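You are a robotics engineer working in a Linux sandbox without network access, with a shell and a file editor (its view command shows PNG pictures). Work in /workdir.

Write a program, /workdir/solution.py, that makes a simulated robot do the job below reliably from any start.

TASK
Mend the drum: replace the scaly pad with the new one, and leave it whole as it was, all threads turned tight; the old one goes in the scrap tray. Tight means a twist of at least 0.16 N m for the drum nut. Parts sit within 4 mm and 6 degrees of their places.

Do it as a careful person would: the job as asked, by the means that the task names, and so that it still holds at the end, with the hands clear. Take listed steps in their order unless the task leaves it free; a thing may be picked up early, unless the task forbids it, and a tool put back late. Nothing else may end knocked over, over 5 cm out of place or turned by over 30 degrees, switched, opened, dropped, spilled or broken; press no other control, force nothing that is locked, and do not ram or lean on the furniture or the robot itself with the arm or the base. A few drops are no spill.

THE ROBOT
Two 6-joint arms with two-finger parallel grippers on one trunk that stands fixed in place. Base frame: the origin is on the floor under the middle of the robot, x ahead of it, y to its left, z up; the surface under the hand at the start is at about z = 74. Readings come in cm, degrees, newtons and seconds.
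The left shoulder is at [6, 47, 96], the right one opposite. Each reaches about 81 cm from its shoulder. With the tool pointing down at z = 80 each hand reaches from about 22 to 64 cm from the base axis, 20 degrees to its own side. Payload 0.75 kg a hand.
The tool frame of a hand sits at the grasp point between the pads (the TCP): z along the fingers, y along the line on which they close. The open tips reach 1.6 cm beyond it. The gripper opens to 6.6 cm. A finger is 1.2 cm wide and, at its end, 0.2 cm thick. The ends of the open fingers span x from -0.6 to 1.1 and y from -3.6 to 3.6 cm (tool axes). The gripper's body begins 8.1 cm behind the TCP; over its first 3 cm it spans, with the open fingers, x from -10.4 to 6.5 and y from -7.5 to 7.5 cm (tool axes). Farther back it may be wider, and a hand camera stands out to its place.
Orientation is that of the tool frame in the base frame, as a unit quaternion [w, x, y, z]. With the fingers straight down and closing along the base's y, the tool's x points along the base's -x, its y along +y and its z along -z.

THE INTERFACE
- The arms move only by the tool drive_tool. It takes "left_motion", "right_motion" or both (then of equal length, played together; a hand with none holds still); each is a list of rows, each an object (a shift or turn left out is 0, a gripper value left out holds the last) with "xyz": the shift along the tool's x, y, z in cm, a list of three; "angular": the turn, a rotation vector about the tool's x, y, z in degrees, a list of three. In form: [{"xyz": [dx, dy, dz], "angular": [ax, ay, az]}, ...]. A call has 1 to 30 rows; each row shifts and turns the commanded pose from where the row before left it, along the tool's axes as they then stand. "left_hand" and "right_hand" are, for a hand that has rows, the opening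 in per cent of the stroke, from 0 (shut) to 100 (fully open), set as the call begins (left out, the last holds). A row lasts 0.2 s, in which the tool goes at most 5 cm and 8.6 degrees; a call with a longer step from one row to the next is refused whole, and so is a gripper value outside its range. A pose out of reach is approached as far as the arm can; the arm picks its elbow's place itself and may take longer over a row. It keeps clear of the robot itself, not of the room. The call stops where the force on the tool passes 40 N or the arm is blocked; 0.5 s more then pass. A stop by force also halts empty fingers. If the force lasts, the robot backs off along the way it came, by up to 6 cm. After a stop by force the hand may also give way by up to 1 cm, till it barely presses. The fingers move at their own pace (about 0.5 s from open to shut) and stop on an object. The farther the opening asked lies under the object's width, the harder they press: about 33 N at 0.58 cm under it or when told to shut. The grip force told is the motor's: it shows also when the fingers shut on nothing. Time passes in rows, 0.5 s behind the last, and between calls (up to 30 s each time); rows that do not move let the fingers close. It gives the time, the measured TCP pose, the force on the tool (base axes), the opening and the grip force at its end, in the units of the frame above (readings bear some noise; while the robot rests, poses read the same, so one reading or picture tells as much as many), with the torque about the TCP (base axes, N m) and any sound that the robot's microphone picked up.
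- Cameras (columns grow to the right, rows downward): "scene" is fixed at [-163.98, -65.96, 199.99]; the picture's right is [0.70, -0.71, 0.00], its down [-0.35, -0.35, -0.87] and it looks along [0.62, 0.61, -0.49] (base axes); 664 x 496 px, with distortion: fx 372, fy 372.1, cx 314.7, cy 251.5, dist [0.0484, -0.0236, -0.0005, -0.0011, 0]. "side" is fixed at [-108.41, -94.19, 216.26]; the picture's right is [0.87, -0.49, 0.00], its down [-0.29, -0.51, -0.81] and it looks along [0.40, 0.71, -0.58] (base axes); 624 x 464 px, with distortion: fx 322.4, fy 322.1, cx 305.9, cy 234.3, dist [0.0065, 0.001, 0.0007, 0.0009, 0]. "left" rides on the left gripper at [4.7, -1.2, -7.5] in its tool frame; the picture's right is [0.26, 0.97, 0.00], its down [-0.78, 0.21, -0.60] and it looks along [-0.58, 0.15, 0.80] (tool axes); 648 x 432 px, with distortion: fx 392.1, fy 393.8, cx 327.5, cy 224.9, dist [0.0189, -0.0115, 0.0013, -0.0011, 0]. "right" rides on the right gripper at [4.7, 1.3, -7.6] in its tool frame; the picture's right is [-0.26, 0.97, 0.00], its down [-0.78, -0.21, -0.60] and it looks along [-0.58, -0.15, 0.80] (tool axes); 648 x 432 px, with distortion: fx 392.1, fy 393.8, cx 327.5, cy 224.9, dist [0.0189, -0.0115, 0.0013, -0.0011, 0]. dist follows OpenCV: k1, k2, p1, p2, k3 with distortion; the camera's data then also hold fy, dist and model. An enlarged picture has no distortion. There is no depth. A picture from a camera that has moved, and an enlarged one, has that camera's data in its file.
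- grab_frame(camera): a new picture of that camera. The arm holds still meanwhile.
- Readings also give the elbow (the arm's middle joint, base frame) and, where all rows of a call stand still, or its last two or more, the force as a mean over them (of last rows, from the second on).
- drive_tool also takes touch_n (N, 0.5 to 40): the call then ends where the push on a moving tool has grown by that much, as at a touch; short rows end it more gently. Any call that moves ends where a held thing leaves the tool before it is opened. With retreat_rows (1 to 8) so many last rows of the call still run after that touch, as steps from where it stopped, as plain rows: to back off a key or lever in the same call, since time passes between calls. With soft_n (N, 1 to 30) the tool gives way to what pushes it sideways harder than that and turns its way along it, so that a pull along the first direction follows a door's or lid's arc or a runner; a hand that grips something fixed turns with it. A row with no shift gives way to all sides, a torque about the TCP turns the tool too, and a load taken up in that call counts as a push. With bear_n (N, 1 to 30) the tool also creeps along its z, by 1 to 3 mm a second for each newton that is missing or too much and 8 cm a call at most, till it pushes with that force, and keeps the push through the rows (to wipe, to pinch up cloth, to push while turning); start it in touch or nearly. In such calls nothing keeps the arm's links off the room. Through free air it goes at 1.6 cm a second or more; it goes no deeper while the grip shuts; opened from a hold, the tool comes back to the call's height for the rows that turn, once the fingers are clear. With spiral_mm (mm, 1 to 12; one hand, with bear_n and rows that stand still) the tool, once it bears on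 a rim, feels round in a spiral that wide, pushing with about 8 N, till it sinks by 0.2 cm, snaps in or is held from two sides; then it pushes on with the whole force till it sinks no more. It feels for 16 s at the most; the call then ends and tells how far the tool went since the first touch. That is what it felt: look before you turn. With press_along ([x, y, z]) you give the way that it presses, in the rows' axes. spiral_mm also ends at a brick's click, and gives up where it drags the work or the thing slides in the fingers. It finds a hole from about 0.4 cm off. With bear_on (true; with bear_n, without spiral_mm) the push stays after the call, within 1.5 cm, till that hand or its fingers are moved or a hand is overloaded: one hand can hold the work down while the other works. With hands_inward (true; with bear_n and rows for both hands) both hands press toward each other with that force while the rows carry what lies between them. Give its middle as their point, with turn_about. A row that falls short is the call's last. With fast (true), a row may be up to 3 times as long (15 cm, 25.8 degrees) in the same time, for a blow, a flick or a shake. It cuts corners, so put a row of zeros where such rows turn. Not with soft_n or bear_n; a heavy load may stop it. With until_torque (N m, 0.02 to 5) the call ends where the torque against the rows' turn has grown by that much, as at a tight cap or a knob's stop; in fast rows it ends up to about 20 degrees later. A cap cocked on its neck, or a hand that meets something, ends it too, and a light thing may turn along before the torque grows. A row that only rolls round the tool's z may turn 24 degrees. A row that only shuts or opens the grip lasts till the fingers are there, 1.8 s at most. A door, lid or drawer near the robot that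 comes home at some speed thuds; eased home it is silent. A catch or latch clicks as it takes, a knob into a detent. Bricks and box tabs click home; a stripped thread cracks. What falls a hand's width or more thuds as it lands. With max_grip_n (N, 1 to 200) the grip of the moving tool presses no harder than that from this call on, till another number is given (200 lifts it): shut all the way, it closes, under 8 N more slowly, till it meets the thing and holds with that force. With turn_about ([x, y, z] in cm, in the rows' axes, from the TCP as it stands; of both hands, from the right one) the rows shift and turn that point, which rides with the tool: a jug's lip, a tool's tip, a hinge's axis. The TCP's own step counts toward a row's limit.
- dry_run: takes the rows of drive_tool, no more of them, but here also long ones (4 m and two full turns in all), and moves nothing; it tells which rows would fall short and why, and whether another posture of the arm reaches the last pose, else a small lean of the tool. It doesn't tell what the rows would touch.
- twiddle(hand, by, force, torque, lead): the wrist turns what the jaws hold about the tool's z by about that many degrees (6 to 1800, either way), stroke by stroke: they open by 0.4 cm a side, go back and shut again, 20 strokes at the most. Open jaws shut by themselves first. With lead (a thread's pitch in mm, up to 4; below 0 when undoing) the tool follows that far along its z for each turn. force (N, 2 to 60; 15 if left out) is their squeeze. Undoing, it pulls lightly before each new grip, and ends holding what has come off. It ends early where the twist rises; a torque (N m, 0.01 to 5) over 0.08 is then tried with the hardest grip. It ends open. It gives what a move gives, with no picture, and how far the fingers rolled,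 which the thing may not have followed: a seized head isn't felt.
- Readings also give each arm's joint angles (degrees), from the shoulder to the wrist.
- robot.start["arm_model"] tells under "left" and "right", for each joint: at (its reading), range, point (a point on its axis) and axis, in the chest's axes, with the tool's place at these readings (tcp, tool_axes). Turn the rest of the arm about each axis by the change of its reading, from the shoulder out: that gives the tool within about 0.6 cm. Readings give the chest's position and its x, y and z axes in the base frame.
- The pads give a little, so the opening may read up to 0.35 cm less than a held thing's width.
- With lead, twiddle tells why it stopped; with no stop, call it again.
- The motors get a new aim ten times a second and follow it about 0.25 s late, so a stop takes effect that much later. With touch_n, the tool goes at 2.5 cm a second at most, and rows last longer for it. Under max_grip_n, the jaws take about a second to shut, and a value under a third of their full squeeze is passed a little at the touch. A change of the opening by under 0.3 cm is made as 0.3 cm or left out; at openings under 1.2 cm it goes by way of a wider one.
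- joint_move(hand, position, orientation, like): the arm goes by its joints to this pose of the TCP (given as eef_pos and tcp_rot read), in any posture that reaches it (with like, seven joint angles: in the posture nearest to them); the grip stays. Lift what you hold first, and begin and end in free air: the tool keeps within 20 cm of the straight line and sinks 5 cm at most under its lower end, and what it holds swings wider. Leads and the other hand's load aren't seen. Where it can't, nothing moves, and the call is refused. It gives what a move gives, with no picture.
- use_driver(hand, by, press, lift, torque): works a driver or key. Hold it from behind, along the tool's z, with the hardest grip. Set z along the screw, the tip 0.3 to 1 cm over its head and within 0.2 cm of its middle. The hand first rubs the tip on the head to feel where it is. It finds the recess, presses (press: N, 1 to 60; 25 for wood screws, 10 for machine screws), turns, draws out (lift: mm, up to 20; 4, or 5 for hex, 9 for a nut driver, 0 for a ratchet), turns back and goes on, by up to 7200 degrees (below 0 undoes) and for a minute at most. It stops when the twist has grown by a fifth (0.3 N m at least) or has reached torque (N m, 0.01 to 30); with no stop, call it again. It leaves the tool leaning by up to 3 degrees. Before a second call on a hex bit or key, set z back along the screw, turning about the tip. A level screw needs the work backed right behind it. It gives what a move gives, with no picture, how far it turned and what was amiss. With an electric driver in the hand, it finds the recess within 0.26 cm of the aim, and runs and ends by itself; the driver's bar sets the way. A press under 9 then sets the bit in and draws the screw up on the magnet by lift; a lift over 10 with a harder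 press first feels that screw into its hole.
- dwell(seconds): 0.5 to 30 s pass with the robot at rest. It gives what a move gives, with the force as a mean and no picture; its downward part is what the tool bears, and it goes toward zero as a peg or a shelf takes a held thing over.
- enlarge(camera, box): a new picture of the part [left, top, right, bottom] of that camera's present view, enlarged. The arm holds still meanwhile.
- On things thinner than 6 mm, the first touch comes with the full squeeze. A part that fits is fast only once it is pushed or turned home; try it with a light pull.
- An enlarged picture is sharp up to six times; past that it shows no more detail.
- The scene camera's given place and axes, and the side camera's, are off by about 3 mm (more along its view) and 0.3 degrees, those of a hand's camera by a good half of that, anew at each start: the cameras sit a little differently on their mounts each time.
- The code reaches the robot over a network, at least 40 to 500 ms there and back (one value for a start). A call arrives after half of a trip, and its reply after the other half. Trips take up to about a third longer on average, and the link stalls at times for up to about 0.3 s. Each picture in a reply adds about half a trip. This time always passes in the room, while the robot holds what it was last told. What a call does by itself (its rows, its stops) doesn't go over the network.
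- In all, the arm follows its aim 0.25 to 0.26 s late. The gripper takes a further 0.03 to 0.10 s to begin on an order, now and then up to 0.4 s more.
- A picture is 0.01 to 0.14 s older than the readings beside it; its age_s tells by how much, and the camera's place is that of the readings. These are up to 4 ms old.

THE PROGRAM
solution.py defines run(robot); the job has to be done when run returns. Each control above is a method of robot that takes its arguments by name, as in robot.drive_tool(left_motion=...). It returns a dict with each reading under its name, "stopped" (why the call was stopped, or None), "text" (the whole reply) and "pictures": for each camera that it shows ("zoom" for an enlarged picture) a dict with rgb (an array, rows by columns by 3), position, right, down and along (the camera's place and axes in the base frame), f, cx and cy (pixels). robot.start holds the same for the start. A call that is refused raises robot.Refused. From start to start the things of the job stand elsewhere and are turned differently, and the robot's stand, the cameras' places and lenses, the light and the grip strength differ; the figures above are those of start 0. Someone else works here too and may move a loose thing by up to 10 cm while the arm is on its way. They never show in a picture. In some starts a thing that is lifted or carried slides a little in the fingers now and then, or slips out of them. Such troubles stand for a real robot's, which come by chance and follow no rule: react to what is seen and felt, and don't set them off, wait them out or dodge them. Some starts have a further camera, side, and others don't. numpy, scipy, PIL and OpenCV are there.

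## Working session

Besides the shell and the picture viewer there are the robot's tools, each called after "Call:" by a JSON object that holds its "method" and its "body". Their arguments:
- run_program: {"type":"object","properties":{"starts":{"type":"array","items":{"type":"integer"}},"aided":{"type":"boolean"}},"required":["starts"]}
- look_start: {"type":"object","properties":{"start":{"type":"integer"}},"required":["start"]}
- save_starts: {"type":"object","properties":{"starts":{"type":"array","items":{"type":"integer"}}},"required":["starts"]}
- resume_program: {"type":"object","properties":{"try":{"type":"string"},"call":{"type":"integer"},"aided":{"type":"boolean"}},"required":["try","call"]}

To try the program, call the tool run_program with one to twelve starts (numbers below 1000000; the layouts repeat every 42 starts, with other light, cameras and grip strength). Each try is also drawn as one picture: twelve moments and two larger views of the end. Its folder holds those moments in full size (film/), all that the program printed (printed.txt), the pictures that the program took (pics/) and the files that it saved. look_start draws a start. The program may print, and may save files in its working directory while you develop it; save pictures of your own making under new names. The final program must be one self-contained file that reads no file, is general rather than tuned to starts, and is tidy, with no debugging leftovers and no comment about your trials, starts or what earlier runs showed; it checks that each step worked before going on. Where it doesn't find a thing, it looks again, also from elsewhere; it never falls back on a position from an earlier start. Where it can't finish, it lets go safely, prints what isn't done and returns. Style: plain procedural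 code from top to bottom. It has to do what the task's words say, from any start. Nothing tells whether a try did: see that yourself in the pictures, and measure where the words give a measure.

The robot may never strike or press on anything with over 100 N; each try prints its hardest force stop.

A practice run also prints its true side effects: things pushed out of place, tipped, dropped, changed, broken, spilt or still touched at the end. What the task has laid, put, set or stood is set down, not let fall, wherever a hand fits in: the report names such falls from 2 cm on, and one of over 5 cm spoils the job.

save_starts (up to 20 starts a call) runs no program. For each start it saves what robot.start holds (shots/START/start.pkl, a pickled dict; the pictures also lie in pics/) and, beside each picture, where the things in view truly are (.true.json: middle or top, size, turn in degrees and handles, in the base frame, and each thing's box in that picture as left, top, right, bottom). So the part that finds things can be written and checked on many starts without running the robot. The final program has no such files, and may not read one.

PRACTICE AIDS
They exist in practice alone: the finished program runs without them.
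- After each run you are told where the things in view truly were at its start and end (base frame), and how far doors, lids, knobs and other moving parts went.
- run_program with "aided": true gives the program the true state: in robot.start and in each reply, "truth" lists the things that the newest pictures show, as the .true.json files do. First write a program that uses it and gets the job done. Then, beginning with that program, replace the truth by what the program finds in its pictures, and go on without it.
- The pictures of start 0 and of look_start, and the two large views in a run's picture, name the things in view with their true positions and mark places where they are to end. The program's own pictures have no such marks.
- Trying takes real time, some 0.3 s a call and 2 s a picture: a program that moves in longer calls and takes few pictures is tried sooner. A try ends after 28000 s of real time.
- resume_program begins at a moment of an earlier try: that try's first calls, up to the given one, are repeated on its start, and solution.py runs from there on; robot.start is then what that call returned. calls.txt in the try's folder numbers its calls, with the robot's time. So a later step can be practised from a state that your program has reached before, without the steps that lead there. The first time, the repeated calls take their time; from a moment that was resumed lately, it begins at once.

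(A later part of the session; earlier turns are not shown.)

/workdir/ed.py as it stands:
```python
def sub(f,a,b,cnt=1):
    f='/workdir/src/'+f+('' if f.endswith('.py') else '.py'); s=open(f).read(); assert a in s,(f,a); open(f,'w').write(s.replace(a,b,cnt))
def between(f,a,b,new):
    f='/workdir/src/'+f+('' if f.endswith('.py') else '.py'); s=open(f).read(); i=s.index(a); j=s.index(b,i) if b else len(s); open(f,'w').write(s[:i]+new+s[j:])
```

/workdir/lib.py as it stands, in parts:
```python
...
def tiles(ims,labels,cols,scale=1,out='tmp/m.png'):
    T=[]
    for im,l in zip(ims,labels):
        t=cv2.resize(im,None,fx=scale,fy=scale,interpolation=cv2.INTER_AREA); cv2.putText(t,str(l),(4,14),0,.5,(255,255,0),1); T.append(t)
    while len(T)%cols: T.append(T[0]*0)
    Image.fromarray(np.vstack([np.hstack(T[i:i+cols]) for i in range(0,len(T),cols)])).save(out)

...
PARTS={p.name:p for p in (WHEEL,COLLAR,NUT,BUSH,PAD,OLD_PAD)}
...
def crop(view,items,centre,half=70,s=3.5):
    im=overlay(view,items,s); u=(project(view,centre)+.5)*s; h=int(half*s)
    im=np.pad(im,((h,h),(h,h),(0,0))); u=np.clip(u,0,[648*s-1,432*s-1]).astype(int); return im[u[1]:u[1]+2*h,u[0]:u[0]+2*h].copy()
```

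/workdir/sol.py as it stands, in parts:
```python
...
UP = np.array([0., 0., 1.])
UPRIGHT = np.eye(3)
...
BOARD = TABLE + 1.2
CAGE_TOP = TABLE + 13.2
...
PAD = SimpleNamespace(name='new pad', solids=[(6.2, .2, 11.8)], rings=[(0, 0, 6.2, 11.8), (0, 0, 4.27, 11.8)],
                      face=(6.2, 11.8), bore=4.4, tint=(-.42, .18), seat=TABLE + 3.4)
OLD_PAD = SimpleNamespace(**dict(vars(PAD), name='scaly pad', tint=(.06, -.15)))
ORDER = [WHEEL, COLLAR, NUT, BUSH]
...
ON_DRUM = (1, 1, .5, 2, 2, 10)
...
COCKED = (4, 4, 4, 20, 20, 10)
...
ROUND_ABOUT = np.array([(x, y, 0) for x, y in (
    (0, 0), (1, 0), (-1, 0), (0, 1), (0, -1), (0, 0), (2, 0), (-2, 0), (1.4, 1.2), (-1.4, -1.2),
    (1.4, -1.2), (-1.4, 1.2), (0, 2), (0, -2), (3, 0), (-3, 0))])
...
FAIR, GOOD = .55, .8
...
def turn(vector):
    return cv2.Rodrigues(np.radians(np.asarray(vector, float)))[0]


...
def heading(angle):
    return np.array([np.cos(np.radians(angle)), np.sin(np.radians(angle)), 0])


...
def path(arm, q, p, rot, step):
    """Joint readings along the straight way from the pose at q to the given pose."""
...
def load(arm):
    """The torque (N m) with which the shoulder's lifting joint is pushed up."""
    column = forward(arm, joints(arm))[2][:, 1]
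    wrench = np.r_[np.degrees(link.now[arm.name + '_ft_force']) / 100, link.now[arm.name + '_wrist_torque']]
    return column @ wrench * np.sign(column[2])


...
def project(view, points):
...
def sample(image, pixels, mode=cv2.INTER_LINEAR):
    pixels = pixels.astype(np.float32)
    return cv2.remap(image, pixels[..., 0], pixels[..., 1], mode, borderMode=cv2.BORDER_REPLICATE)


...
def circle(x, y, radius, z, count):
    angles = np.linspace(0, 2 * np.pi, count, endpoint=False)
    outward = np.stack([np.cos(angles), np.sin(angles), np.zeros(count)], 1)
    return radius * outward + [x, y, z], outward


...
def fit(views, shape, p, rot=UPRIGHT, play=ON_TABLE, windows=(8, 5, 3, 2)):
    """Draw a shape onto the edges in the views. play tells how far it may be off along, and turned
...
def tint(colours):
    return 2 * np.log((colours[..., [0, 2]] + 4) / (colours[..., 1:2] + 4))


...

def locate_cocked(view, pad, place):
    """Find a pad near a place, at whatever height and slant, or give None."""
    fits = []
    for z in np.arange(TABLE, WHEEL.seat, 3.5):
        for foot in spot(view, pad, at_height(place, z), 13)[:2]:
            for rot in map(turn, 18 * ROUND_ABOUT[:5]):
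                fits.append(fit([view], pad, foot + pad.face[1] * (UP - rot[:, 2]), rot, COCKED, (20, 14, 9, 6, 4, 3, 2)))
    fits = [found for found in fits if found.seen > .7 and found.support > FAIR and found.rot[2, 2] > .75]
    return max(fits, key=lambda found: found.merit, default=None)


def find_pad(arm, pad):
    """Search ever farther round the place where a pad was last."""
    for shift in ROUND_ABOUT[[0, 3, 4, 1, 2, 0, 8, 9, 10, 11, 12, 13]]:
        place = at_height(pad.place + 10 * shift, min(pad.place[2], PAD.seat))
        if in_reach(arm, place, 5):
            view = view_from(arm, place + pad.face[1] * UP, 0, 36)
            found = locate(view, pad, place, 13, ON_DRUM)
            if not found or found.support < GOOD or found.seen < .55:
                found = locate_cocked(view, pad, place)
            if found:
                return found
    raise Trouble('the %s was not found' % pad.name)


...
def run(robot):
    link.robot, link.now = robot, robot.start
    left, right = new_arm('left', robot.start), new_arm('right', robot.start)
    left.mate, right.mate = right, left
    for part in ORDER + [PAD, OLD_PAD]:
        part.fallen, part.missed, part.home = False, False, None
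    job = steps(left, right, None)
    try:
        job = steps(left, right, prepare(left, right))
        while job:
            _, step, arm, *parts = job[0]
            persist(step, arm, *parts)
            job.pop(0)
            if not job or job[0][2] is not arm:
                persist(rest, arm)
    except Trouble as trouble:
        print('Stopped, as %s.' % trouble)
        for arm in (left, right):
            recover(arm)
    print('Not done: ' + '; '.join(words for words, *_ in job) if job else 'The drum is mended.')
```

View /workdir/tmp/m.png

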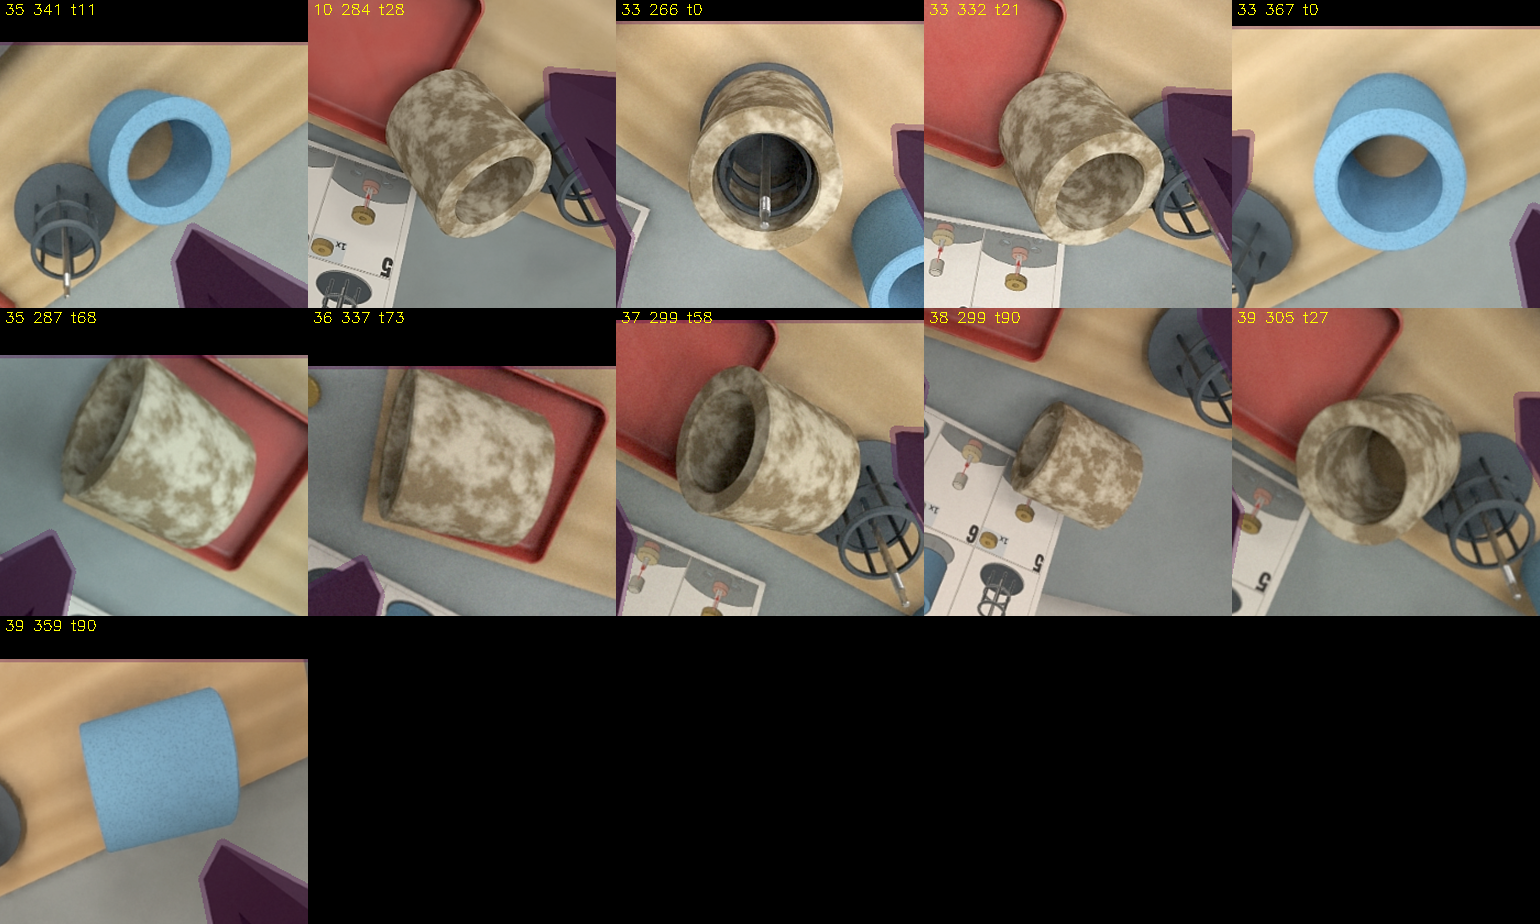

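```bash
cd /workdir && cat > tmp/p1.py <<'E'
import sys; sys.path.insert(0,'/workdir')
from lib import *
S=pickle.load(open('tmp/padset.pkl','rb'))
for s in S: s[2].image=s[2].image.astype(np.float32)
def feats(view):
    shade=2*np.log(cv2.GaussianBlur(view.image.mean(2),(0,0),1.5)+4)
    slope=np.hypot(cv2.Sobel(shade,cv2.CV_32F,1,0),cv2.Sobel(shade,cv2.CV_32F,0,1))/8
    rough=cv2.medianBlur(np.uint8(np.clip(slope*2000,0,255)),15)/2000
    return rough,tint(cv2.medianBlur(np.uint8(view.image),9).astype(np.float32))
if __name__=='__main__':
    ims=[];lab=[]
    sel=[s for s in S if s[3]['name']=='scaly pad']; sel=[s for s in sel if s[3]['tilt']>5][::3]+[s for s in sel if s[3]['tilt']<5][::9]
    for d,n,v,t,dr in sel[:12]:
        r,tn=feats(v); im=np.dstack([np.clip(r/.03*255,0,255),np.clip(-tn[...,1]*400,0,255),np.clip(tn[...,0]*400,0,255)]).astype(np.uint8); im[v.covered>0]=0
        ims.append(im); lab.append(d)
    tiles(ims,lab,4,.55)
    for nm in ('scaly pad','new pad'):
        A=[]
        for d,n,v,t,dr in S:
            if t['name']==nm and t['tilt']<3:
                r,tn=feats(v); c=np.array(t['centre']); P=np.vstack([c+circle(0,0,5.2,6,24)[0]]); u=project(v,P)[None]
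                A.append([*np.percentile(sample(r.astype(np.float32),u),[15,50]),*np.median(sample(tn,u)[0],0),v.grain])
        print(nm,len(A)); print(np.percentile(A,[0,10,50,90,100],axis=0).round(3).tolist())
E
python3 tmp/p1.py
```

```text
scaly pad 47
[[0.016, 0.025, -0.006, -0.29, 0.5], [0.02, 0.027, 0.006, -0.268, 0.562], [0.022, 0.03, 0.102, -0.239, 0.824], [0.024, 0.034, 0.128, -0.19, 1.091], [0.029, 0.043, 0.152, -0.138, 1.169]]
new pad 41
[[0.004, 0.005, -0.482, 0.156, 0.5], [0.004, 0.005, -0.457, 0.158, 0.5], [0.005, 0.006, -0.415, 0.188, 0.615], [0.006, 0.008, -0.354, 0.217, 0.974], [0.006, 0.018, -0.35, 0.257, 1.068]]
```

View /workdir/tmp/m.png

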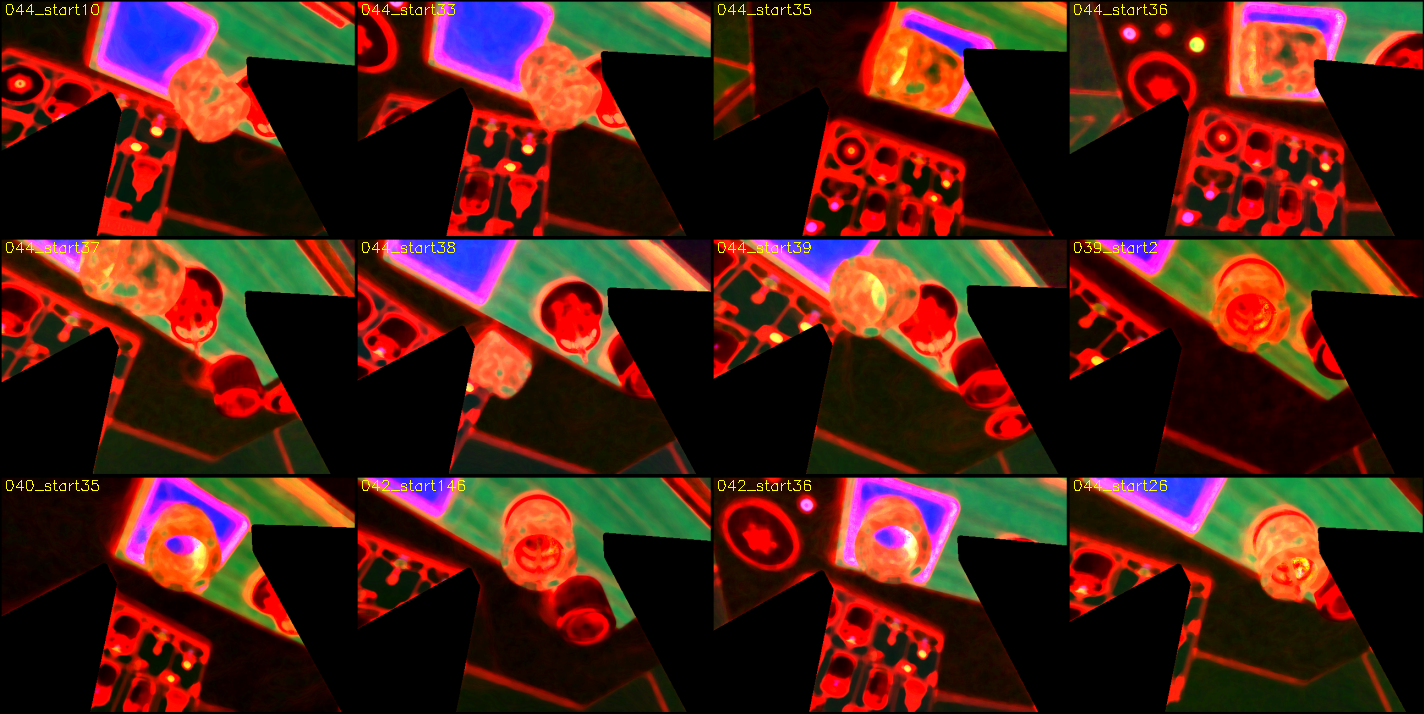

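```bash
cd /workdir && python3 - <<'E'
from ed import *
sub('a_head',"name='scaly pad', tint=(.06, -.15)","name='scaly pad', tint=(.1, -.28)")
between('i_pads',"def locate_cocked(","def find_pad(",'''def stencil(view, pad):
    """The view with nothing left in it but what has the pad's colour and, for the scaly pad, its mottling."""
    alike = np.linalg.norm(tint(cv2.medianBlur(np.uint8(view.image), 9).astype(np.float32)) - pad.tint, axis=2) < .21
    if pad is OLD_PAD:
        shade = np.log(cv2.GaussianBlur(view.image.mean(2), (0, 0), 1.5) + 4)
        slope = np.hypot(cv2.Sobel(shade, cv2.CV_32F, 1, 0), cv2.Sobel(shade, cv2.CV_32F, 0, 1))
        alike &= cv2.blur(np.float32(slope > .052), (15, 15)) > .5
    image = cv2.GaussianBlur(np.float32(cv2.medianBlur(np.uint8(255 * alike), 11)), (0, 0), 2)
    return SimpleNamespace(**dict(vars(view), image=np.dstack([image] * 3), grain=4))


def locate_pad(view, pad):
    """Find a pad at whatever slant, first by its shape in the stencil, then by its edges. None if it isn't seen."""
    mask, hull = stencil(view, pad), SimpleNamespace(solids=pad.solids, rings=[])
    filled = cv2.GaussianBlur(mask.image[..., 0] * (view.covered == 0), (0, 0), 40)
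    if filled.max() < 90:
        return None
    ray = view.axes @ np.r_[(cv2.minMaxLoc(filled)[3] - view.centre) / view.focal, 1]
    slants = [(0, 0)] + [(yaw, tilt) for tilt, step in ((25, 60), (55, 40), (90, 30)) for yaw in range(0, 360, step)]
    fits = []
    for z in (BOARD + 7, CAGE_TOP + 4):
        for yaw, tilt in slants[:7 if z > CAGE_TOP else -6]:
            rot = turn(tilt * heading(yaw))
            middle = view.eye + ray * (z - view.eye[2]) / ray[2]
            rough = fit([mask], hull, middle - 6 * rot[:, 2], rot, COCKED, (36, 24, 14, 8))
            if rough.rot[:, 2] @ (view.eye - rough.p) < 0:
                rough.p, rough.rot = rough.p + 12 * rough.rot[:, 2], rough.rot @ turn([180, 0, 0])
            fits.append(fit([view], pad, rough.p, rough.rot, COCKED, (9, 6, 4, 3, 2, 2)))
    return fits


''')
E
cat > tmp/p2.py <<'E'
import sys,time; sys.path.insert(0,'/workdir'); sys.path.insert(0,'/workdir/tmp')
from lib import *
from p1 import S
from multiprocessing import Pool
def job(i):
    d,n,v,t,dr=S[i]; t0=time.process_time(); fits=locate_pad(v,PARTS[t['name']]); c=np.array(t['centre'])
    if not fits: return (d,n,t['name'][:3],t['tilt'],None)
    def err(f): return np.linalg.norm(f.p+6*f.rot[:,2]-c),abs(np.degrees(np.arccos(abs(f.rot[2,2])))-t['tilt'])
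    fits.sort(key=lambda f:-f.merit); b=fits[0]; wrong=[f for f in fits if np.linalg.norm(f.p+6*f.rot[:,2]-b.p-6*b.rot[:,2])>1 or abs(f.rot[:,2]@b.rot[:,2])<.99]
    return (d,n,t['name'][:3],t['tilt'],'err %.1f %.0f'%err(b),'sup %.2f seen %.2f'%(b.support,b.seen),'n %d'%(len(fits)-len(wrong)),'2nd %.2f'%wrong[0].support if wrong else '', 'cpu %.1f'%(time.process_time()-t0), err(b)[0]<1.3 and err(b)[1]<5 and b.support>.78)
if __name__=='__main__':
    cv2.setNumThreads(1)
    with Pool(8) as p: R=p.map(job,range(len(S)))
    for r in R:
        if r[-1] is None or not r[-1] or r[3]>40: print(*r)
    print(sum(bool(r[-1]) for r in R),len(R))
E
nproc; OMP_NUM_THREADS=1 python3 tmp/p2.py
```

```text
2
039_start2 269 sca 0 err 7.3 71 sup 0.48 seen 1.00 n 1 2nd 0.43 cpu 0.9 False
039_start33 266 sca 0 err 3.5 39 sup 0.47 seen 1.00 n 2 2nd 0.46 cpu 0.7 False
039_start38 251 sca 0 err 5.9 28 sup 0.56 seen 1.00 n 1 2nd 0.49 cpu 0.8 False
039_start39 271 sca 0 err 3.4 23 sup 0.52 seen 1.00 n 2 2nd 0.48 cpu 0.9 False
039_start39 312 sca 0 err 3.0 34 sup 0.53 seen 1.00 n 1 2nd 0.44 cpu 0.8 False
040_start35 295 sca 0 err 2.8 89 sup 0.50 seen 0.93 n 1 2nd 0.48 cpu 0.9 False
042_start142 277 sca 0 err 1.0 4 sup 0.65 seen 1.00 n 2 2nd 0.52 cpu 1.0 False
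042_start143 277 sca 0 err 0.8 3 sup 0.73 seen 1.00 n 2 2nd 0.49 cpu 1.0 False
042_start144 328 sca 0 err 5.6 55 sup 0.71 seen 1.00 n 1 2nd 0.55 cpu 0.8 False
042_start145 294 sca 0 err 6.0 68 sup 0.48 seen 0.95 n 1 2nd 0.45 cpu 0.7 False
042_start146 264 sca 0 err 0.8 3 sup 0.63 seen 1.00 n 1 2nd 0.53 cpu 0.6 False
042_start33 261 sca 0 err 2.1 29 sup 0.48 seen 1.00 n 2 2nd 0.46 cpu 0.7 False
042_start34 268 sca 0 err 3.4 15 sup 0.52 seen 1.00 n 2 2nd 0.52 cpu 0.7 False
042_start35 252 sca 0 err 3.3 33 sup 0.49 seen 1.00 n 1 2nd 0.48 cpu 0.8 False
042_start36 263 sca 0 err 3.5 36 sup 0.48 seen 1.00 n 3 2nd 0.46 cpu 0.7 False
042_start36 297 sca 0 err 3.3 89 sup 0.49 seen 1.00 n 1 2nd 0.48 cpu 0.7 False
042_start37 297 sca 0 err 3.6 37 sup 0.46 seen 1.00 n 1 2nd 0.45 cpu 0.7 False
042_start37 337 sca 0 err 2.1 29 sup 0.51 seen 1.00 n 1 2nd 0.39 cpu 0.8 False
042_start38 255 sca 0 err 2.3 84 sup 0.51 seen 1.00 n 1 2nd 0.48 cpu 0.6 False
042_start39 279 sca 0 err 2.9 83 sup 0.50 seen 0.96 n 1 2nd 0.48 cpu 0.7 False
042_start39 313 sca 0 err 3.1 58 sup 0.74 seen 1.00 n 1 2nd 0.49 cpu 0.8 False
044_start10 258 sca 0 err 1.4 62 sup 0.53 seen 1.00 n 1 2nd 0.51 cpu 0.6 False
044_start10 288 sca 28 err 0.2 1 sup 0.75 seen 0.85 n 3 2nd 0.52 cpu 0.6 False
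044_start26 263 sca 0 err 3.4 84 sup 0.50 seen 0.94 n 1 2nd 0.48 cpu 0.7 False
044_start26 291 sca 0 err 2.1 48 sup 0.55 seen 1.00 n 1 2nd 0.46 cpu 0.8 False
044_start33 266 sca 0 err 2.4 10 sup 0.51 seen 1.00 n 2 2nd 0.49 cpu 0.9 False
044_start33 268 sca 0 err 4.5 17 sup 0.49 seen 1.00 n 1 2nd 0.46 cpu 0.7 False
044_start33 274 sca 0 err 4.4 63 sup 0.46 seen 1.00 n 1 2nd 0.47 cpu 0.7 False
044_start35 252 sca 0 err 3.2 32 sup 0.49 seen 1.00 n 1 2nd 0.45 cpu 0.7 False
044_start35 287 sca 68 err 1.1 6 sup 0.71 seen 1.00 n 1 2nd 0.64 cpu 0.9 False
044_start35 291 sca 68 err 1.7 8 sup 0.79 seen 1.00 n 2 2nd 0.63 cpu 0.8 False
044_start35 295 sca 68 err 0.7 0 sup 0.78 seen 0.87 n 4 2nd 0.58 cpu 0.6 False
044_start36 303 sca 0 err 3.3 37 sup 0.45 seen 1.00 n 2 2nd 0.45 cpu 0.8 False
044_start36 337 sca 73 err 1.3 2 sup 0.64 seen 0.92 n 2 2nd 0.53 cpu 0.8 False
044_start36 341 sca 73 err 3.0 12 sup 0.69 seen 1.00 n 1 2nd 0.51 cpu 0.8 False
044_start36 345 sca 73 err 1.1 7 sup 0.56 seen 0.82 n 2 2nd 0.55 cpu 0.8 False
044_start37 274 sca 0 err 0.4 13 sup 0.54 seen 1.00 n 1 2nd 0.50 cpu 0.8 False
044_start37 299 sca 58 err 0.6 6 sup 0.53 seen 1.00 n 1 2nd 0.45 cpu 0.6 False
044_start37 301 sca 58 err 4.6 21 sup 0.51 seen 0.56 n 1 2nd 0.41 cpu 0.5 False
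044_start37 303 sca 58 err 0.5 1 sup 0.61 seen 0.85 n 1 2nd 0.54 cpu 0.7 False
044_start38 263 sca 0 err 2.1 4 sup 0.52 seen 1.00 n 1 2nd 0.50 cpu 0.9 False
044_start38 299 sca 90 err 0.6 0 sup 0.72 seen 1.00 n 2 2nd 0.48 cpu 0.8 False
044_start38 301 sca 90 err 0.6 1 sup 0.66 seen 0.75 n 2 2nd 0.53 cpu 0.7 False
044_start38 305 sca 90 err 0.7 2 sup 0.66 seen 1.00 n 2 2nd 0.56 cpu 0.8 False
044_start39 275 sca 0 err 3.6 73 sup 0.43 seen 1.00 n 1 2nd 0.42 cpu 0.9 False
044_start39 336 sca 0 err 2.7 58 sup 0.75 seen 1.00 n 1 2nd 0.51 cpu 0.9 False
044_start39 359 new 90 err 0.9 3 sup 0.68 seen 1.00 n 2 2nd 0.66 cpu 0.6 False
044_start39 375 new 90 err 2.7 33 sup 0.78 seen 1.00 n 1 2nd 0.83 cpu 0.6 False
044_start39 381 new 90 err 0.9 3 sup 0.73 seen 1.00 n 2 2nd 0.65 cpu 0.9 False
64 113
```

```bash
cd /workdir && cat > tmp/p3.py <<'E'
import sys,time; sys.path.insert(0,'/workdir'); sys.path.insert(0,'/workdir/tmp')
from lib import *
from p1 import S
want=[('039_start2',269),('042_start145',294),('042_start144',328),('044_start33',266),('044_start36',341),('044_start37',299),('044_start39',375),('044_start38',299)]
ims=[];lab=[]
for d,n,v,t,dr in S:
    if (d,n) in want:
        pad=PARTS[t['name']]; fits=locate_pad(v,pad); b=max(fits,key=lambda f:f.merit); c=np.array(t['centre'])
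        ims+=[crop(v,[(pad,b)],c,125,1.2),crop(stencil(v,pad),[],c,125,1.2)]; lab+=[(d[-2:],n,'%.2f'%b.support),'']
tiles(ims,lab,4)
E
python3 tmp/p3.py
```

```text
(no output)
```

View /workdir/tmp/m.png

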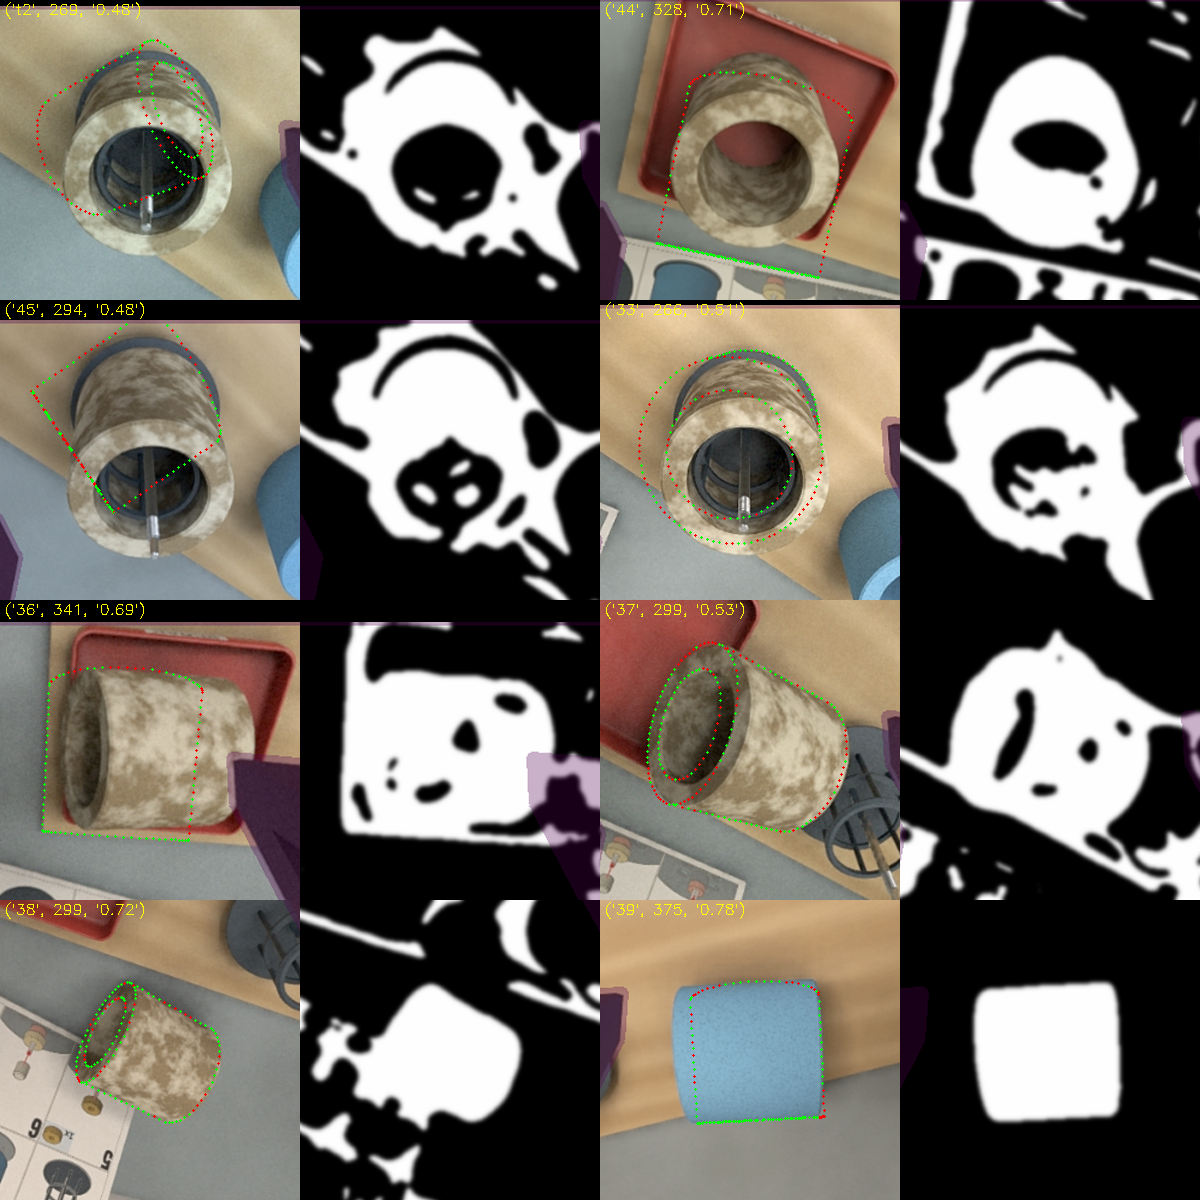

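```bash
cd /workdir && python3 - <<'E'
from ed import *
between('i_pads',"def stencil(","def find_pad(",'''def stencil(view, pad):
    """The view with nothing left in it but what has the pad's colour and, for the scaly pad, its mottling."""
    alike = np.linalg.norm(tint(cv2.medianBlur(np.uint8(view.image), 9).astype(np.float32)) - pad.tint, axis=2) < .21
    if pad is OLD_PAD:
        shade = np.log(view.image.mean(2) + 4)
        flecks = cv2.GaussianBlur(shade, (0, 0), 1.5) - cv2.GaussianBlur(shade, (0, 0), 3)
        alike &= cv2.blur(np.float32(np.abs(flecks) > .0055), (13, 13)) > .42
    solid = cv2.morphologyEx(cv2.medianBlur(np.uint8(255 * alike), 11), cv2.MORPH_CLOSE, np.ones((9, 9)))
    solid = cv2.morphologyEx(solid, cv2.MORPH_OPEN, cv2.getStructuringElement(cv2.MORPH_ELLIPSE, (19, 19)))
    return SimpleNamespace(**dict(vars(view), image=np.dstack([cv2.GaussianBlur(np.float32(solid), (0, 0), 2)] * 3), grain=4))


def overlap(mask, found):
    """The share of a fitted pad's outside that lies on the stencil, less the share of a band round it that does."""
    rims = np.vstack([circle(0, 0, PAD.face[0], z, 32)[0] for z in (0, 12)])
    inside, hollow = np.zeros((2,) + mask.covered.shape, np.uint8)
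    for image, points in ((inside, rims), (hollow, circle(0, 0, PAD.bore, 12, 32)[0])):
        pixels = np.clip(project(mask, found.p + points @ found.rot.T), -5000, 5000)
        cv2.fillConvexPoly(image, cv2.convexHull(pixels.astype(np.int32)), 1)
    on, free = mask.image[..., 0] / 255, mask.covered == 0
    wall, band = free & (inside > hollow), free & (cv2.dilate(inside, np.ones((31, 31))) > inside)
    return (on * wall).sum() / max(wall.sum(), 1) - (on * band).sum() / max(band.sum(), 1)


def locate_pad(view, pad):
    """Find a pad at whatever slant, first by its shape in the stencil, then by its edges. None if it isn't seen."""
    mask, hull = stencil(view, pad), SimpleNamespace(solids=pad.solids, rings=[])
    filled = cv2.GaussianBlur(mask.image[..., 0] * (view.covered == 0), (0, 0), 40)
    if filled.max() < 70:
        return None
    ray = view.axes @ np.r_[(cv2.minMaxLoc(filled)[3] - view.centre) / view.focal, 1]
    slants = [(0, 0)] + [(yaw, tilt) for tilt, step in ((25, 60), (55, 40), (90, 30)) for yaw in range(0, 360, step)]
    fits = []
    for z in (BOARD + 7, CAGE_TOP + 4):
        for yaw, tilt in slants[:7 if z > CAGE_TOP else -6]:
            rot = turn(tilt * heading(yaw))
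            middle = view.eye + ray * (z - view.eye[2]) / ray[2]
            rough = fit([mask], hull, middle - 6 * rot[:, 2], rot, (4, 4, .1, .3, .3, .3), (50, 36, 24))
            rough = fit([mask], hull, rough.p, rough.rot, (4, 4, 2, 5, 5, 5), (20, 14, 8))
            if rough.rot[:, 2] @ (view.eye - rough.p - 6 * rough.rot[:, 2]) < 0:
                rough.p, rough.rot = rough.p + 12 * rough.rot[:, 2], rough.rot @ turn([180, 0, 0])
            found = fit([view], pad, rough.p, rough.rot, COCKED, (12, 9, 6, 4, 3, 2, 2))
            found.overlap = overlap(mask, found)
            found.merit = found.support + found.overlap
            fits.append(found)
    return fits


''')
E
sed -i "s/'sup %.2f seen %.2f'%(b.support,b.seen)/'sup %.2f ov %.2f seen %.2f'%(b.support,b.overlap,b.seen)/; s/'2nd %.2f'%wrong\[0\].support/'2nd %.2f %.2f'%(wrong[0].support,wrong[0].overlap)/; s/Pool(8)/Pool(2)/; s/ and b.support>.78//; s/r\[3\]>40/r[3]>60/" tmp/p2.py; OMP_NUM_THREADS=1 python3 tmp/p2.py; python3 tmp/p3.py
```

```text
039_start2 301 sca 0 err 1.3 3 sup 0.77 ov 0.88 seen 1.00 n 5 2nd 0.44 0.77 cpu 0.9 False
040_start35 295 sca 0 err 4.5 11 sup 0.46 ov 0.63 seen 1.00 n 1 2nd 0.34 0.55 cpu 0.8 False
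042_start144 328 sca 0 err 1.8 5 sup 0.49 ov 0.69 seen 1.00 n 1 2nd 0.42 0.73 cpu 1.3 False
042_start145 294 sca 0 err 5.2 4 sup 0.39 ov 0.68 seen 0.92 n 2 2nd 0.48 0.55 cpu 0.8 False
042_start35 252 sca 0 err 6.5 21 sup 0.45 ov 0.66 seen 0.98 n 1 2nd 0.37 0.65 cpu 0.8 False
042_start37 297 sca 0 err 6.1 9 sup 0.37 ov 0.59 seen 0.92 n 1 2nd 0.34 0.61 cpu 0.8 False
042_start39 313 sca 0 err 4.2 67 sup 0.47 ov 0.56 seen 1.00 n 1 2nd 0.47 0.56 cpu 1.2 False
044_start26 263 sca 0 err 1.7 3 sup 0.66 ov 0.54 seen 0.96 n 2 2nd 0.38 0.77 cpu 0.8 False
044_start26 291 sca 0 err 2.8 4 sup 0.50 ov 0.67 seen 0.88 n 2 2nd 0.45 0.70 cpu 0.9 False
044_start35 252 sca 0 err 4.5 11 sup 0.43 ov 0.64 seen 1.00 n 1 2nd 0.44 0.54 cpu 0.8 False
044_start35 287 sca 68 err 1.0 6 sup 0.72 ov 0.69 seen 1.00 n 1 2nd 0.77 0.60 cpu 0.8 False
044_start35 291 sca 68 err 1.7 7 sup 0.58 ov 0.87 seen 0.99 n 1 2nd 0.60 0.84 cpu 0.8 False
044_start35 295 sca 68 err 0.7 4 sup 0.68 ov 0.90 seen 0.85 n 3 2nd 0.71 0.68 cpu 0.8 True
044_start36 337 sca 73 err 2.1 12 sup 0.73 ov 0.69 seen 1.00 n 1 2nd 0.53 0.86 cpu 0.8 False
044_start36 341 sca 73 err 4.0 15 sup 0.85 ov 0.74 seen 1.00 n 1 2nd 0.69 0.66 cpu 0.8 False
044_start36 345 sca 73 err 1.0 7 sup 0.49 ov 0.90 seen 0.82 n 1 2nd 0.67 0.69 cpu 0.8 False
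044_start37 274 sca 0 err 7.9 5 sup 0.28 ov 0.55 seen 0.90 n 1 2nd 0.26 0.56 cpu 0.8 False
044_start37 299 sca 58 err 0.5 6 sup 0.59 ov 0.75 seen 1.00 n 2 2nd 0.55 0.67 cpu 0.8 False
044_start38 299 sca 90 err 0.7 0 sup 0.73 ov 0.80 seen 1.00 n 2 2nd 0.45 0.82 cpu 0.7 True
044_start38 301 sca 90 err 0.6 1 sup 0.67 ov 0.87 seen 0.75 n 2 2nd 0.54 0.80 cpu 0.7 True
044_start38 305 sca 90 err 0.7 2 sup 0.67 ov 0.77 seen 1.00 n 2 2nd 0.55 0.80 cpu 0.8 True
044_start39 359 new 90 err 0.5 2 sup 0.80 ov 0.91 seen 1.00 n 3 2nd 0.66 0.78 cpu 0.8 True
044_start39 375 new 90 err 0.3 1 sup 0.81 ov 0.91 seen 1.00 n 3 2nd 0.75 0.78 cpu 0.8 True
044_start39 381 new 90 err 0.5 2 sup 0.78 ov 0.92 seen 1.00 n 3 2nd 0.65 0.78 cpu 0.8 True
96 113
```

View /workdir/tmp/m.png

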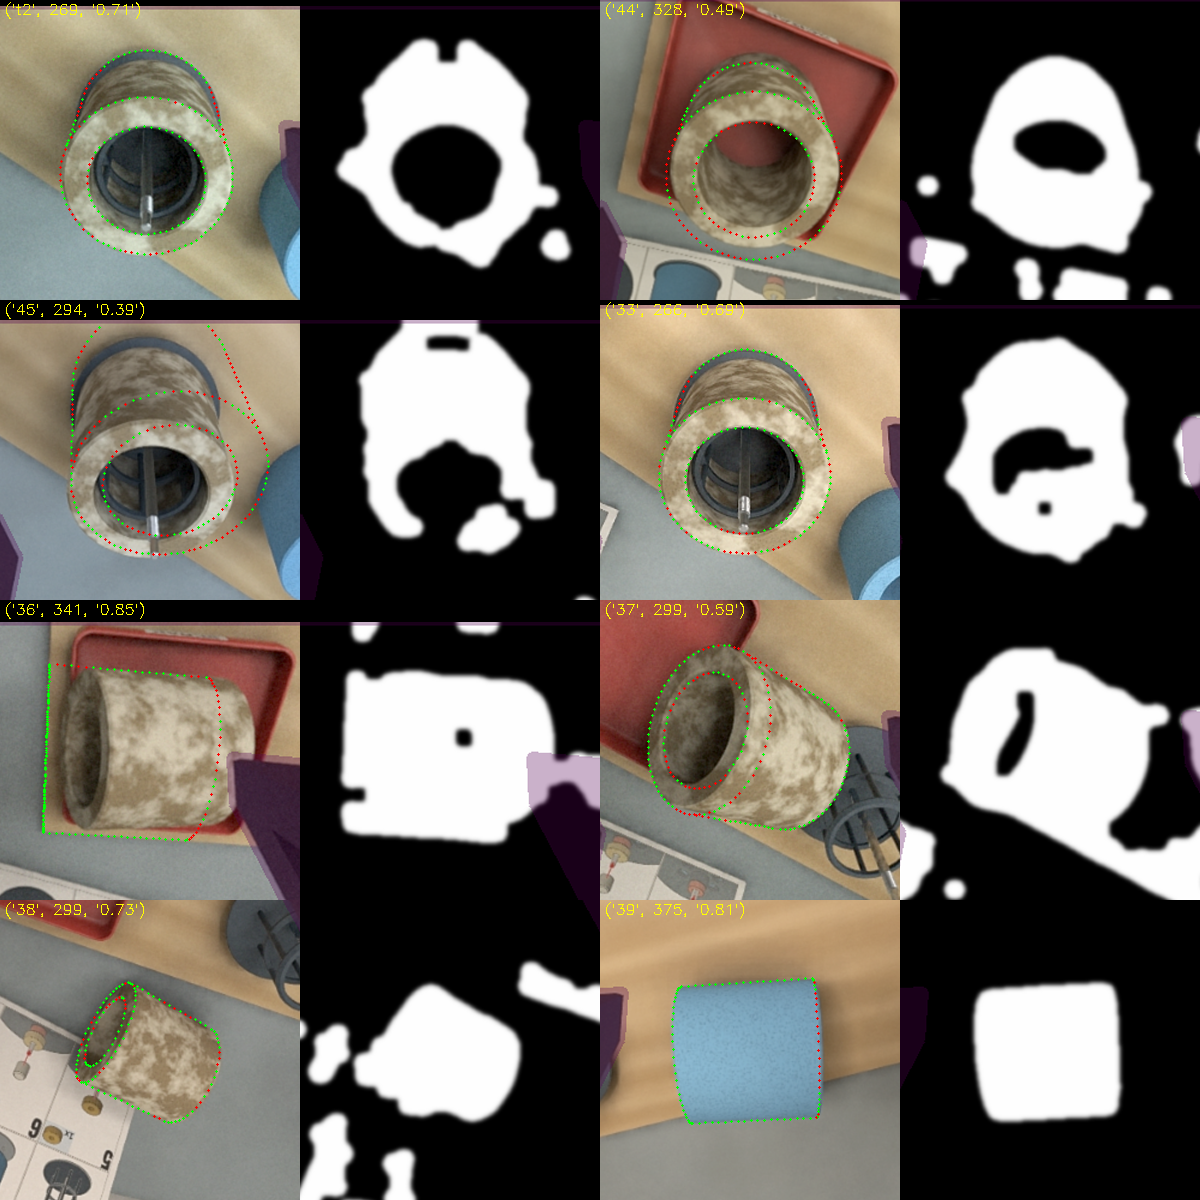

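```bash
cd /workdir && python3 - <<'E'
from ed import *
between('i_pads',"def locate_pad(","def find_pad(",'''def guess_poses(view, mask):
    """Feet and axes of pads, at all slants, that are drawn onto the largest patch of the stencil."""
    filled = cv2.GaussianBlur(mask.image[..., 0] * (view.covered == 0), (0, 0), 40)
    ray = view.axes @ np.r_[(cv2.minMaxLoc(filled)[3] - view.centre) / view.focal, 1]
    slants = [(BOARD + 7, yaw, tilt) for tilt, step in ((0, 360), (25, 60), (55, 40), (85, 30)) for yaw in range(0, 360, step)]
    slants += [(CAGE_TOP + 4, yaw, tilt) for _, yaw, tilt in slants[:7]]
    hull, poses = SimpleNamespace(solids=PAD.solids, rings=[]), []
    for z, yaw, tilt in slants:
        rot = turn(tilt * heading(yaw))
        middle = view.eye + ray * (z - view.eye[2]) / ray[2]
        rough = fit([mask], hull, middle - 6 * rot[:, 2], rot, (4, 4, .1, .3, .3, .3), (50, 36, 24))
        rough = fit([mask], hull, rough.p, rough.rot, (4, 4, 2, 5, 5, 5), (20, 14, 8))
        poses.append((rough.p, rough.rot))
    return poses


def fit_slanted(view, mask, foot, rot):
    """Fit a pad with its top toward the camera. Ends that are seen edge-on match any line and count for less."""
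    if rot[:, 2] @ (view.eye - foot - 6 * rot[:, 2]) < 0:
        foot, rot = foot + 12 * rot[:, 2], rot @ turn([180, 0, 0])
    found = fit([view], PAD, foot, rot, COCKED, (12, 9, 6, 4, 3, 2, 2))
    ray = view.eye - found.p - 12 * found.rot[:, 2]
    found.merit = found.support + overlap(mask, found) - .3 * (abs(found.rot[:, 2] @ ray) < .1 * np.linalg.norm(ray))
    return found


def locate_pad(view, pad):
    """Find a pad where it is expected, else at whatever place and slant. None if it isn't seen."""
    mask = stencil(view, pad)
    fits = [fit([view], pad, pad.place + shift, pad.axes, ON_DRUM, (12, 9, 6, 4, 3, 2)) for shift in ROUND_ABOUT[:12]]
    best = max(fits, key=lambda found: found.merit)
    if best.support > GOOD and best.seen > .8 and overlap(mask, best) > .3:
        return best
    fits = [fit_slanted(view, mask, *start) for start in [(best.p, best.rot)] + guess_poses(view, mask)]
    for shift, tip in np.random.default_rng(0).normal(size=(90, 2, 3)):
        fits.sort(key=lambda found: -found.merit)
        near = fits[int(shift[0] ** 2)]
        rot = turn(7 * tip) @ near.rot
        fits.append(fit_slanted(view, mask, near.p + 12 * (near.rot - rot)[:, 2] + .8 * shift, rot))
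    best = max(fits, key=lambda found: found.merit)
    return best


''')
sub('j_job',"part.fallen, part.missed, part.home = False, False, None","part.fallen, part.missed, part.home, part.axes = False, False, None, UPRIGHT")
E
cat > tmp/p2.py <<'E'
import sys,time; sys.path.insert(0,'/workdir'); sys.path.insert(0,'/workdir/tmp')
from lib import *
from p1 import S
from multiprocessing import Pool
FAR=int(sys.argv[1])
def job(i):
    d,n,v,t,dr=S[i]; t0=time.process_time(); pad=PARTS[t['name']]; c=np.array(t['centre']); rng=np.random.default_rng(i)
    pad.place=c-6*UP+rng.normal(size=3)*[.7,.7,.3]+FAR*heading(rng.uniform(0,360)); pad.axes=UPRIGHT
    b=locate_pad(v,pad)
    if not b: return (d,n,t['name'][:3],t['tilt'],None)
    def err(f): return np.linalg.norm(f.p+6*f.rot[:,2]-c),abs(np.degrees(np.arccos(abs(f.rot[2,2])))-t['tilt'])
    return (d,n,t['name'][:3],t['tilt'],'err %.1f %.0f'%err(b),'sup %.2f ov %.2f seen %.2f'%(b.support,overlap(stencil(v,pad),b),b.seen),'cpu %.1f'%(time.process_time()-t0), err(b)[0]<1.3 and err(b)[1]<4 and (b.merit>3 or FAR>0 and b.support>.75 or t['tilt']>5))
if __name__=='__main__':
    cv2.setNumThreads(1)
    with Pool(2) as p: R=p.map(job,[i for i in range(len(S)) if not FAR or S[i][3]['tilt']<5 and (S[i][3]['name'][0]=='s' or i%3==0)])
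    for r in R:
        if r[-1] is None or not r[-1] or r[3]>50: print(*r)
    print(sum(bool(r[-1]) for r in R),len(R))
E
OMP_NUM_THREADS=1 python3 tmp/p2.py 0;  OMP_NUM_THREADS=1 python3 tmp/p2.py 8
```

```text
039_start2 269 sca 0 err 0.3 3 sup 0.79 ov 0.59 seen 1.00 cpu 3.0 False
039_start38 251 sca 0 err 0.3 3 sup 0.81 ov 0.63 seen 1.00 cpu 2.4 False
039_start38 390 new 0 err 0.5 0 sup 1.00 ov 0.92 seen 1.00 cpu 2.4 False
042_start143 277 sca 0 err 0.5 0 sup 0.88 ov 0.59 seen 1.00 cpu 2.4 False
044_start35 287 sca 68 err 0.8 1 sup 0.70 ov 0.83 seen 0.92 cpu 2.3 True
044_start35 291 sca 68 err 0.7 1 sup 0.64 ov 0.83 seen 1.00 cpu 2.3 True
044_start35 295 sca 68 err 0.7 0 sup 0.78 ov 0.90 seen 0.86 cpu 2.6 True
044_start36 303 sca 0 err 0.3 0 sup 0.85 ov 0.53 seen 1.00 cpu 2.3 False
044_start36 337 sca 73 err 0.4 0 sup 0.69 ov 0.69 seen 0.95 cpu 2.2 True
044_start36 341 sca 73 err 4.0 15 sup 0.86 ov 0.74 seen 1.00 cpu 2.2 False
044_start36 345 sca 73 err 0.4 2 sup 0.77 ov 0.78 seen 0.82 cpu 2.3 True
044_start37 299 sca 58 err 0.4 0 sup 0.77 ov 0.75 seen 1.00 cpu 2.4 True
044_start37 301 sca 58 err 0.5 1 sup 0.72 ov 0.73 seen 0.69 cpu 2.2 True
044_start37 303 sca 58 err 0.3 1 sup 0.62 ov 0.72 seen 0.85 cpu 2.1 True
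044_start38 299 sca 90 err 0.9 1 sup 0.75 ov 0.79 seen 1.00 cpu 2.2 True
044_start38 301 sca 90 err 0.6 1 sup 0.69 ov 0.87 seen 0.76 cpu 2.1 True
044_start38 305 sca 90 err 0.6 2 sup 0.69 ov 0.77 seen 1.00 cpu 2.3 True
044_start39 359 new 90 err 0.5 2 sup 0.80 ov 0.91 seen 1.00 cpu 2.1 True
044_start39 375 new 90 err 0.3 1 sup 0.86 ov 0.90 seen 1.00 cpu 2.1 True
044_start39 381 new 90 err 0.5 2 sup 0.79 ov 0.91 seen 1.00 cpu 2.2 True
107 113
042_start35 252 sca 0 err 5.5 22 sup 0.49 ov 0.67 seen 1.00 cpu 2.4 False
042_start39 313 sca 0 err 5.0 52 sup 0.53 ov 0.56 seen 1.00 cpu 2.3 False
58 60
```

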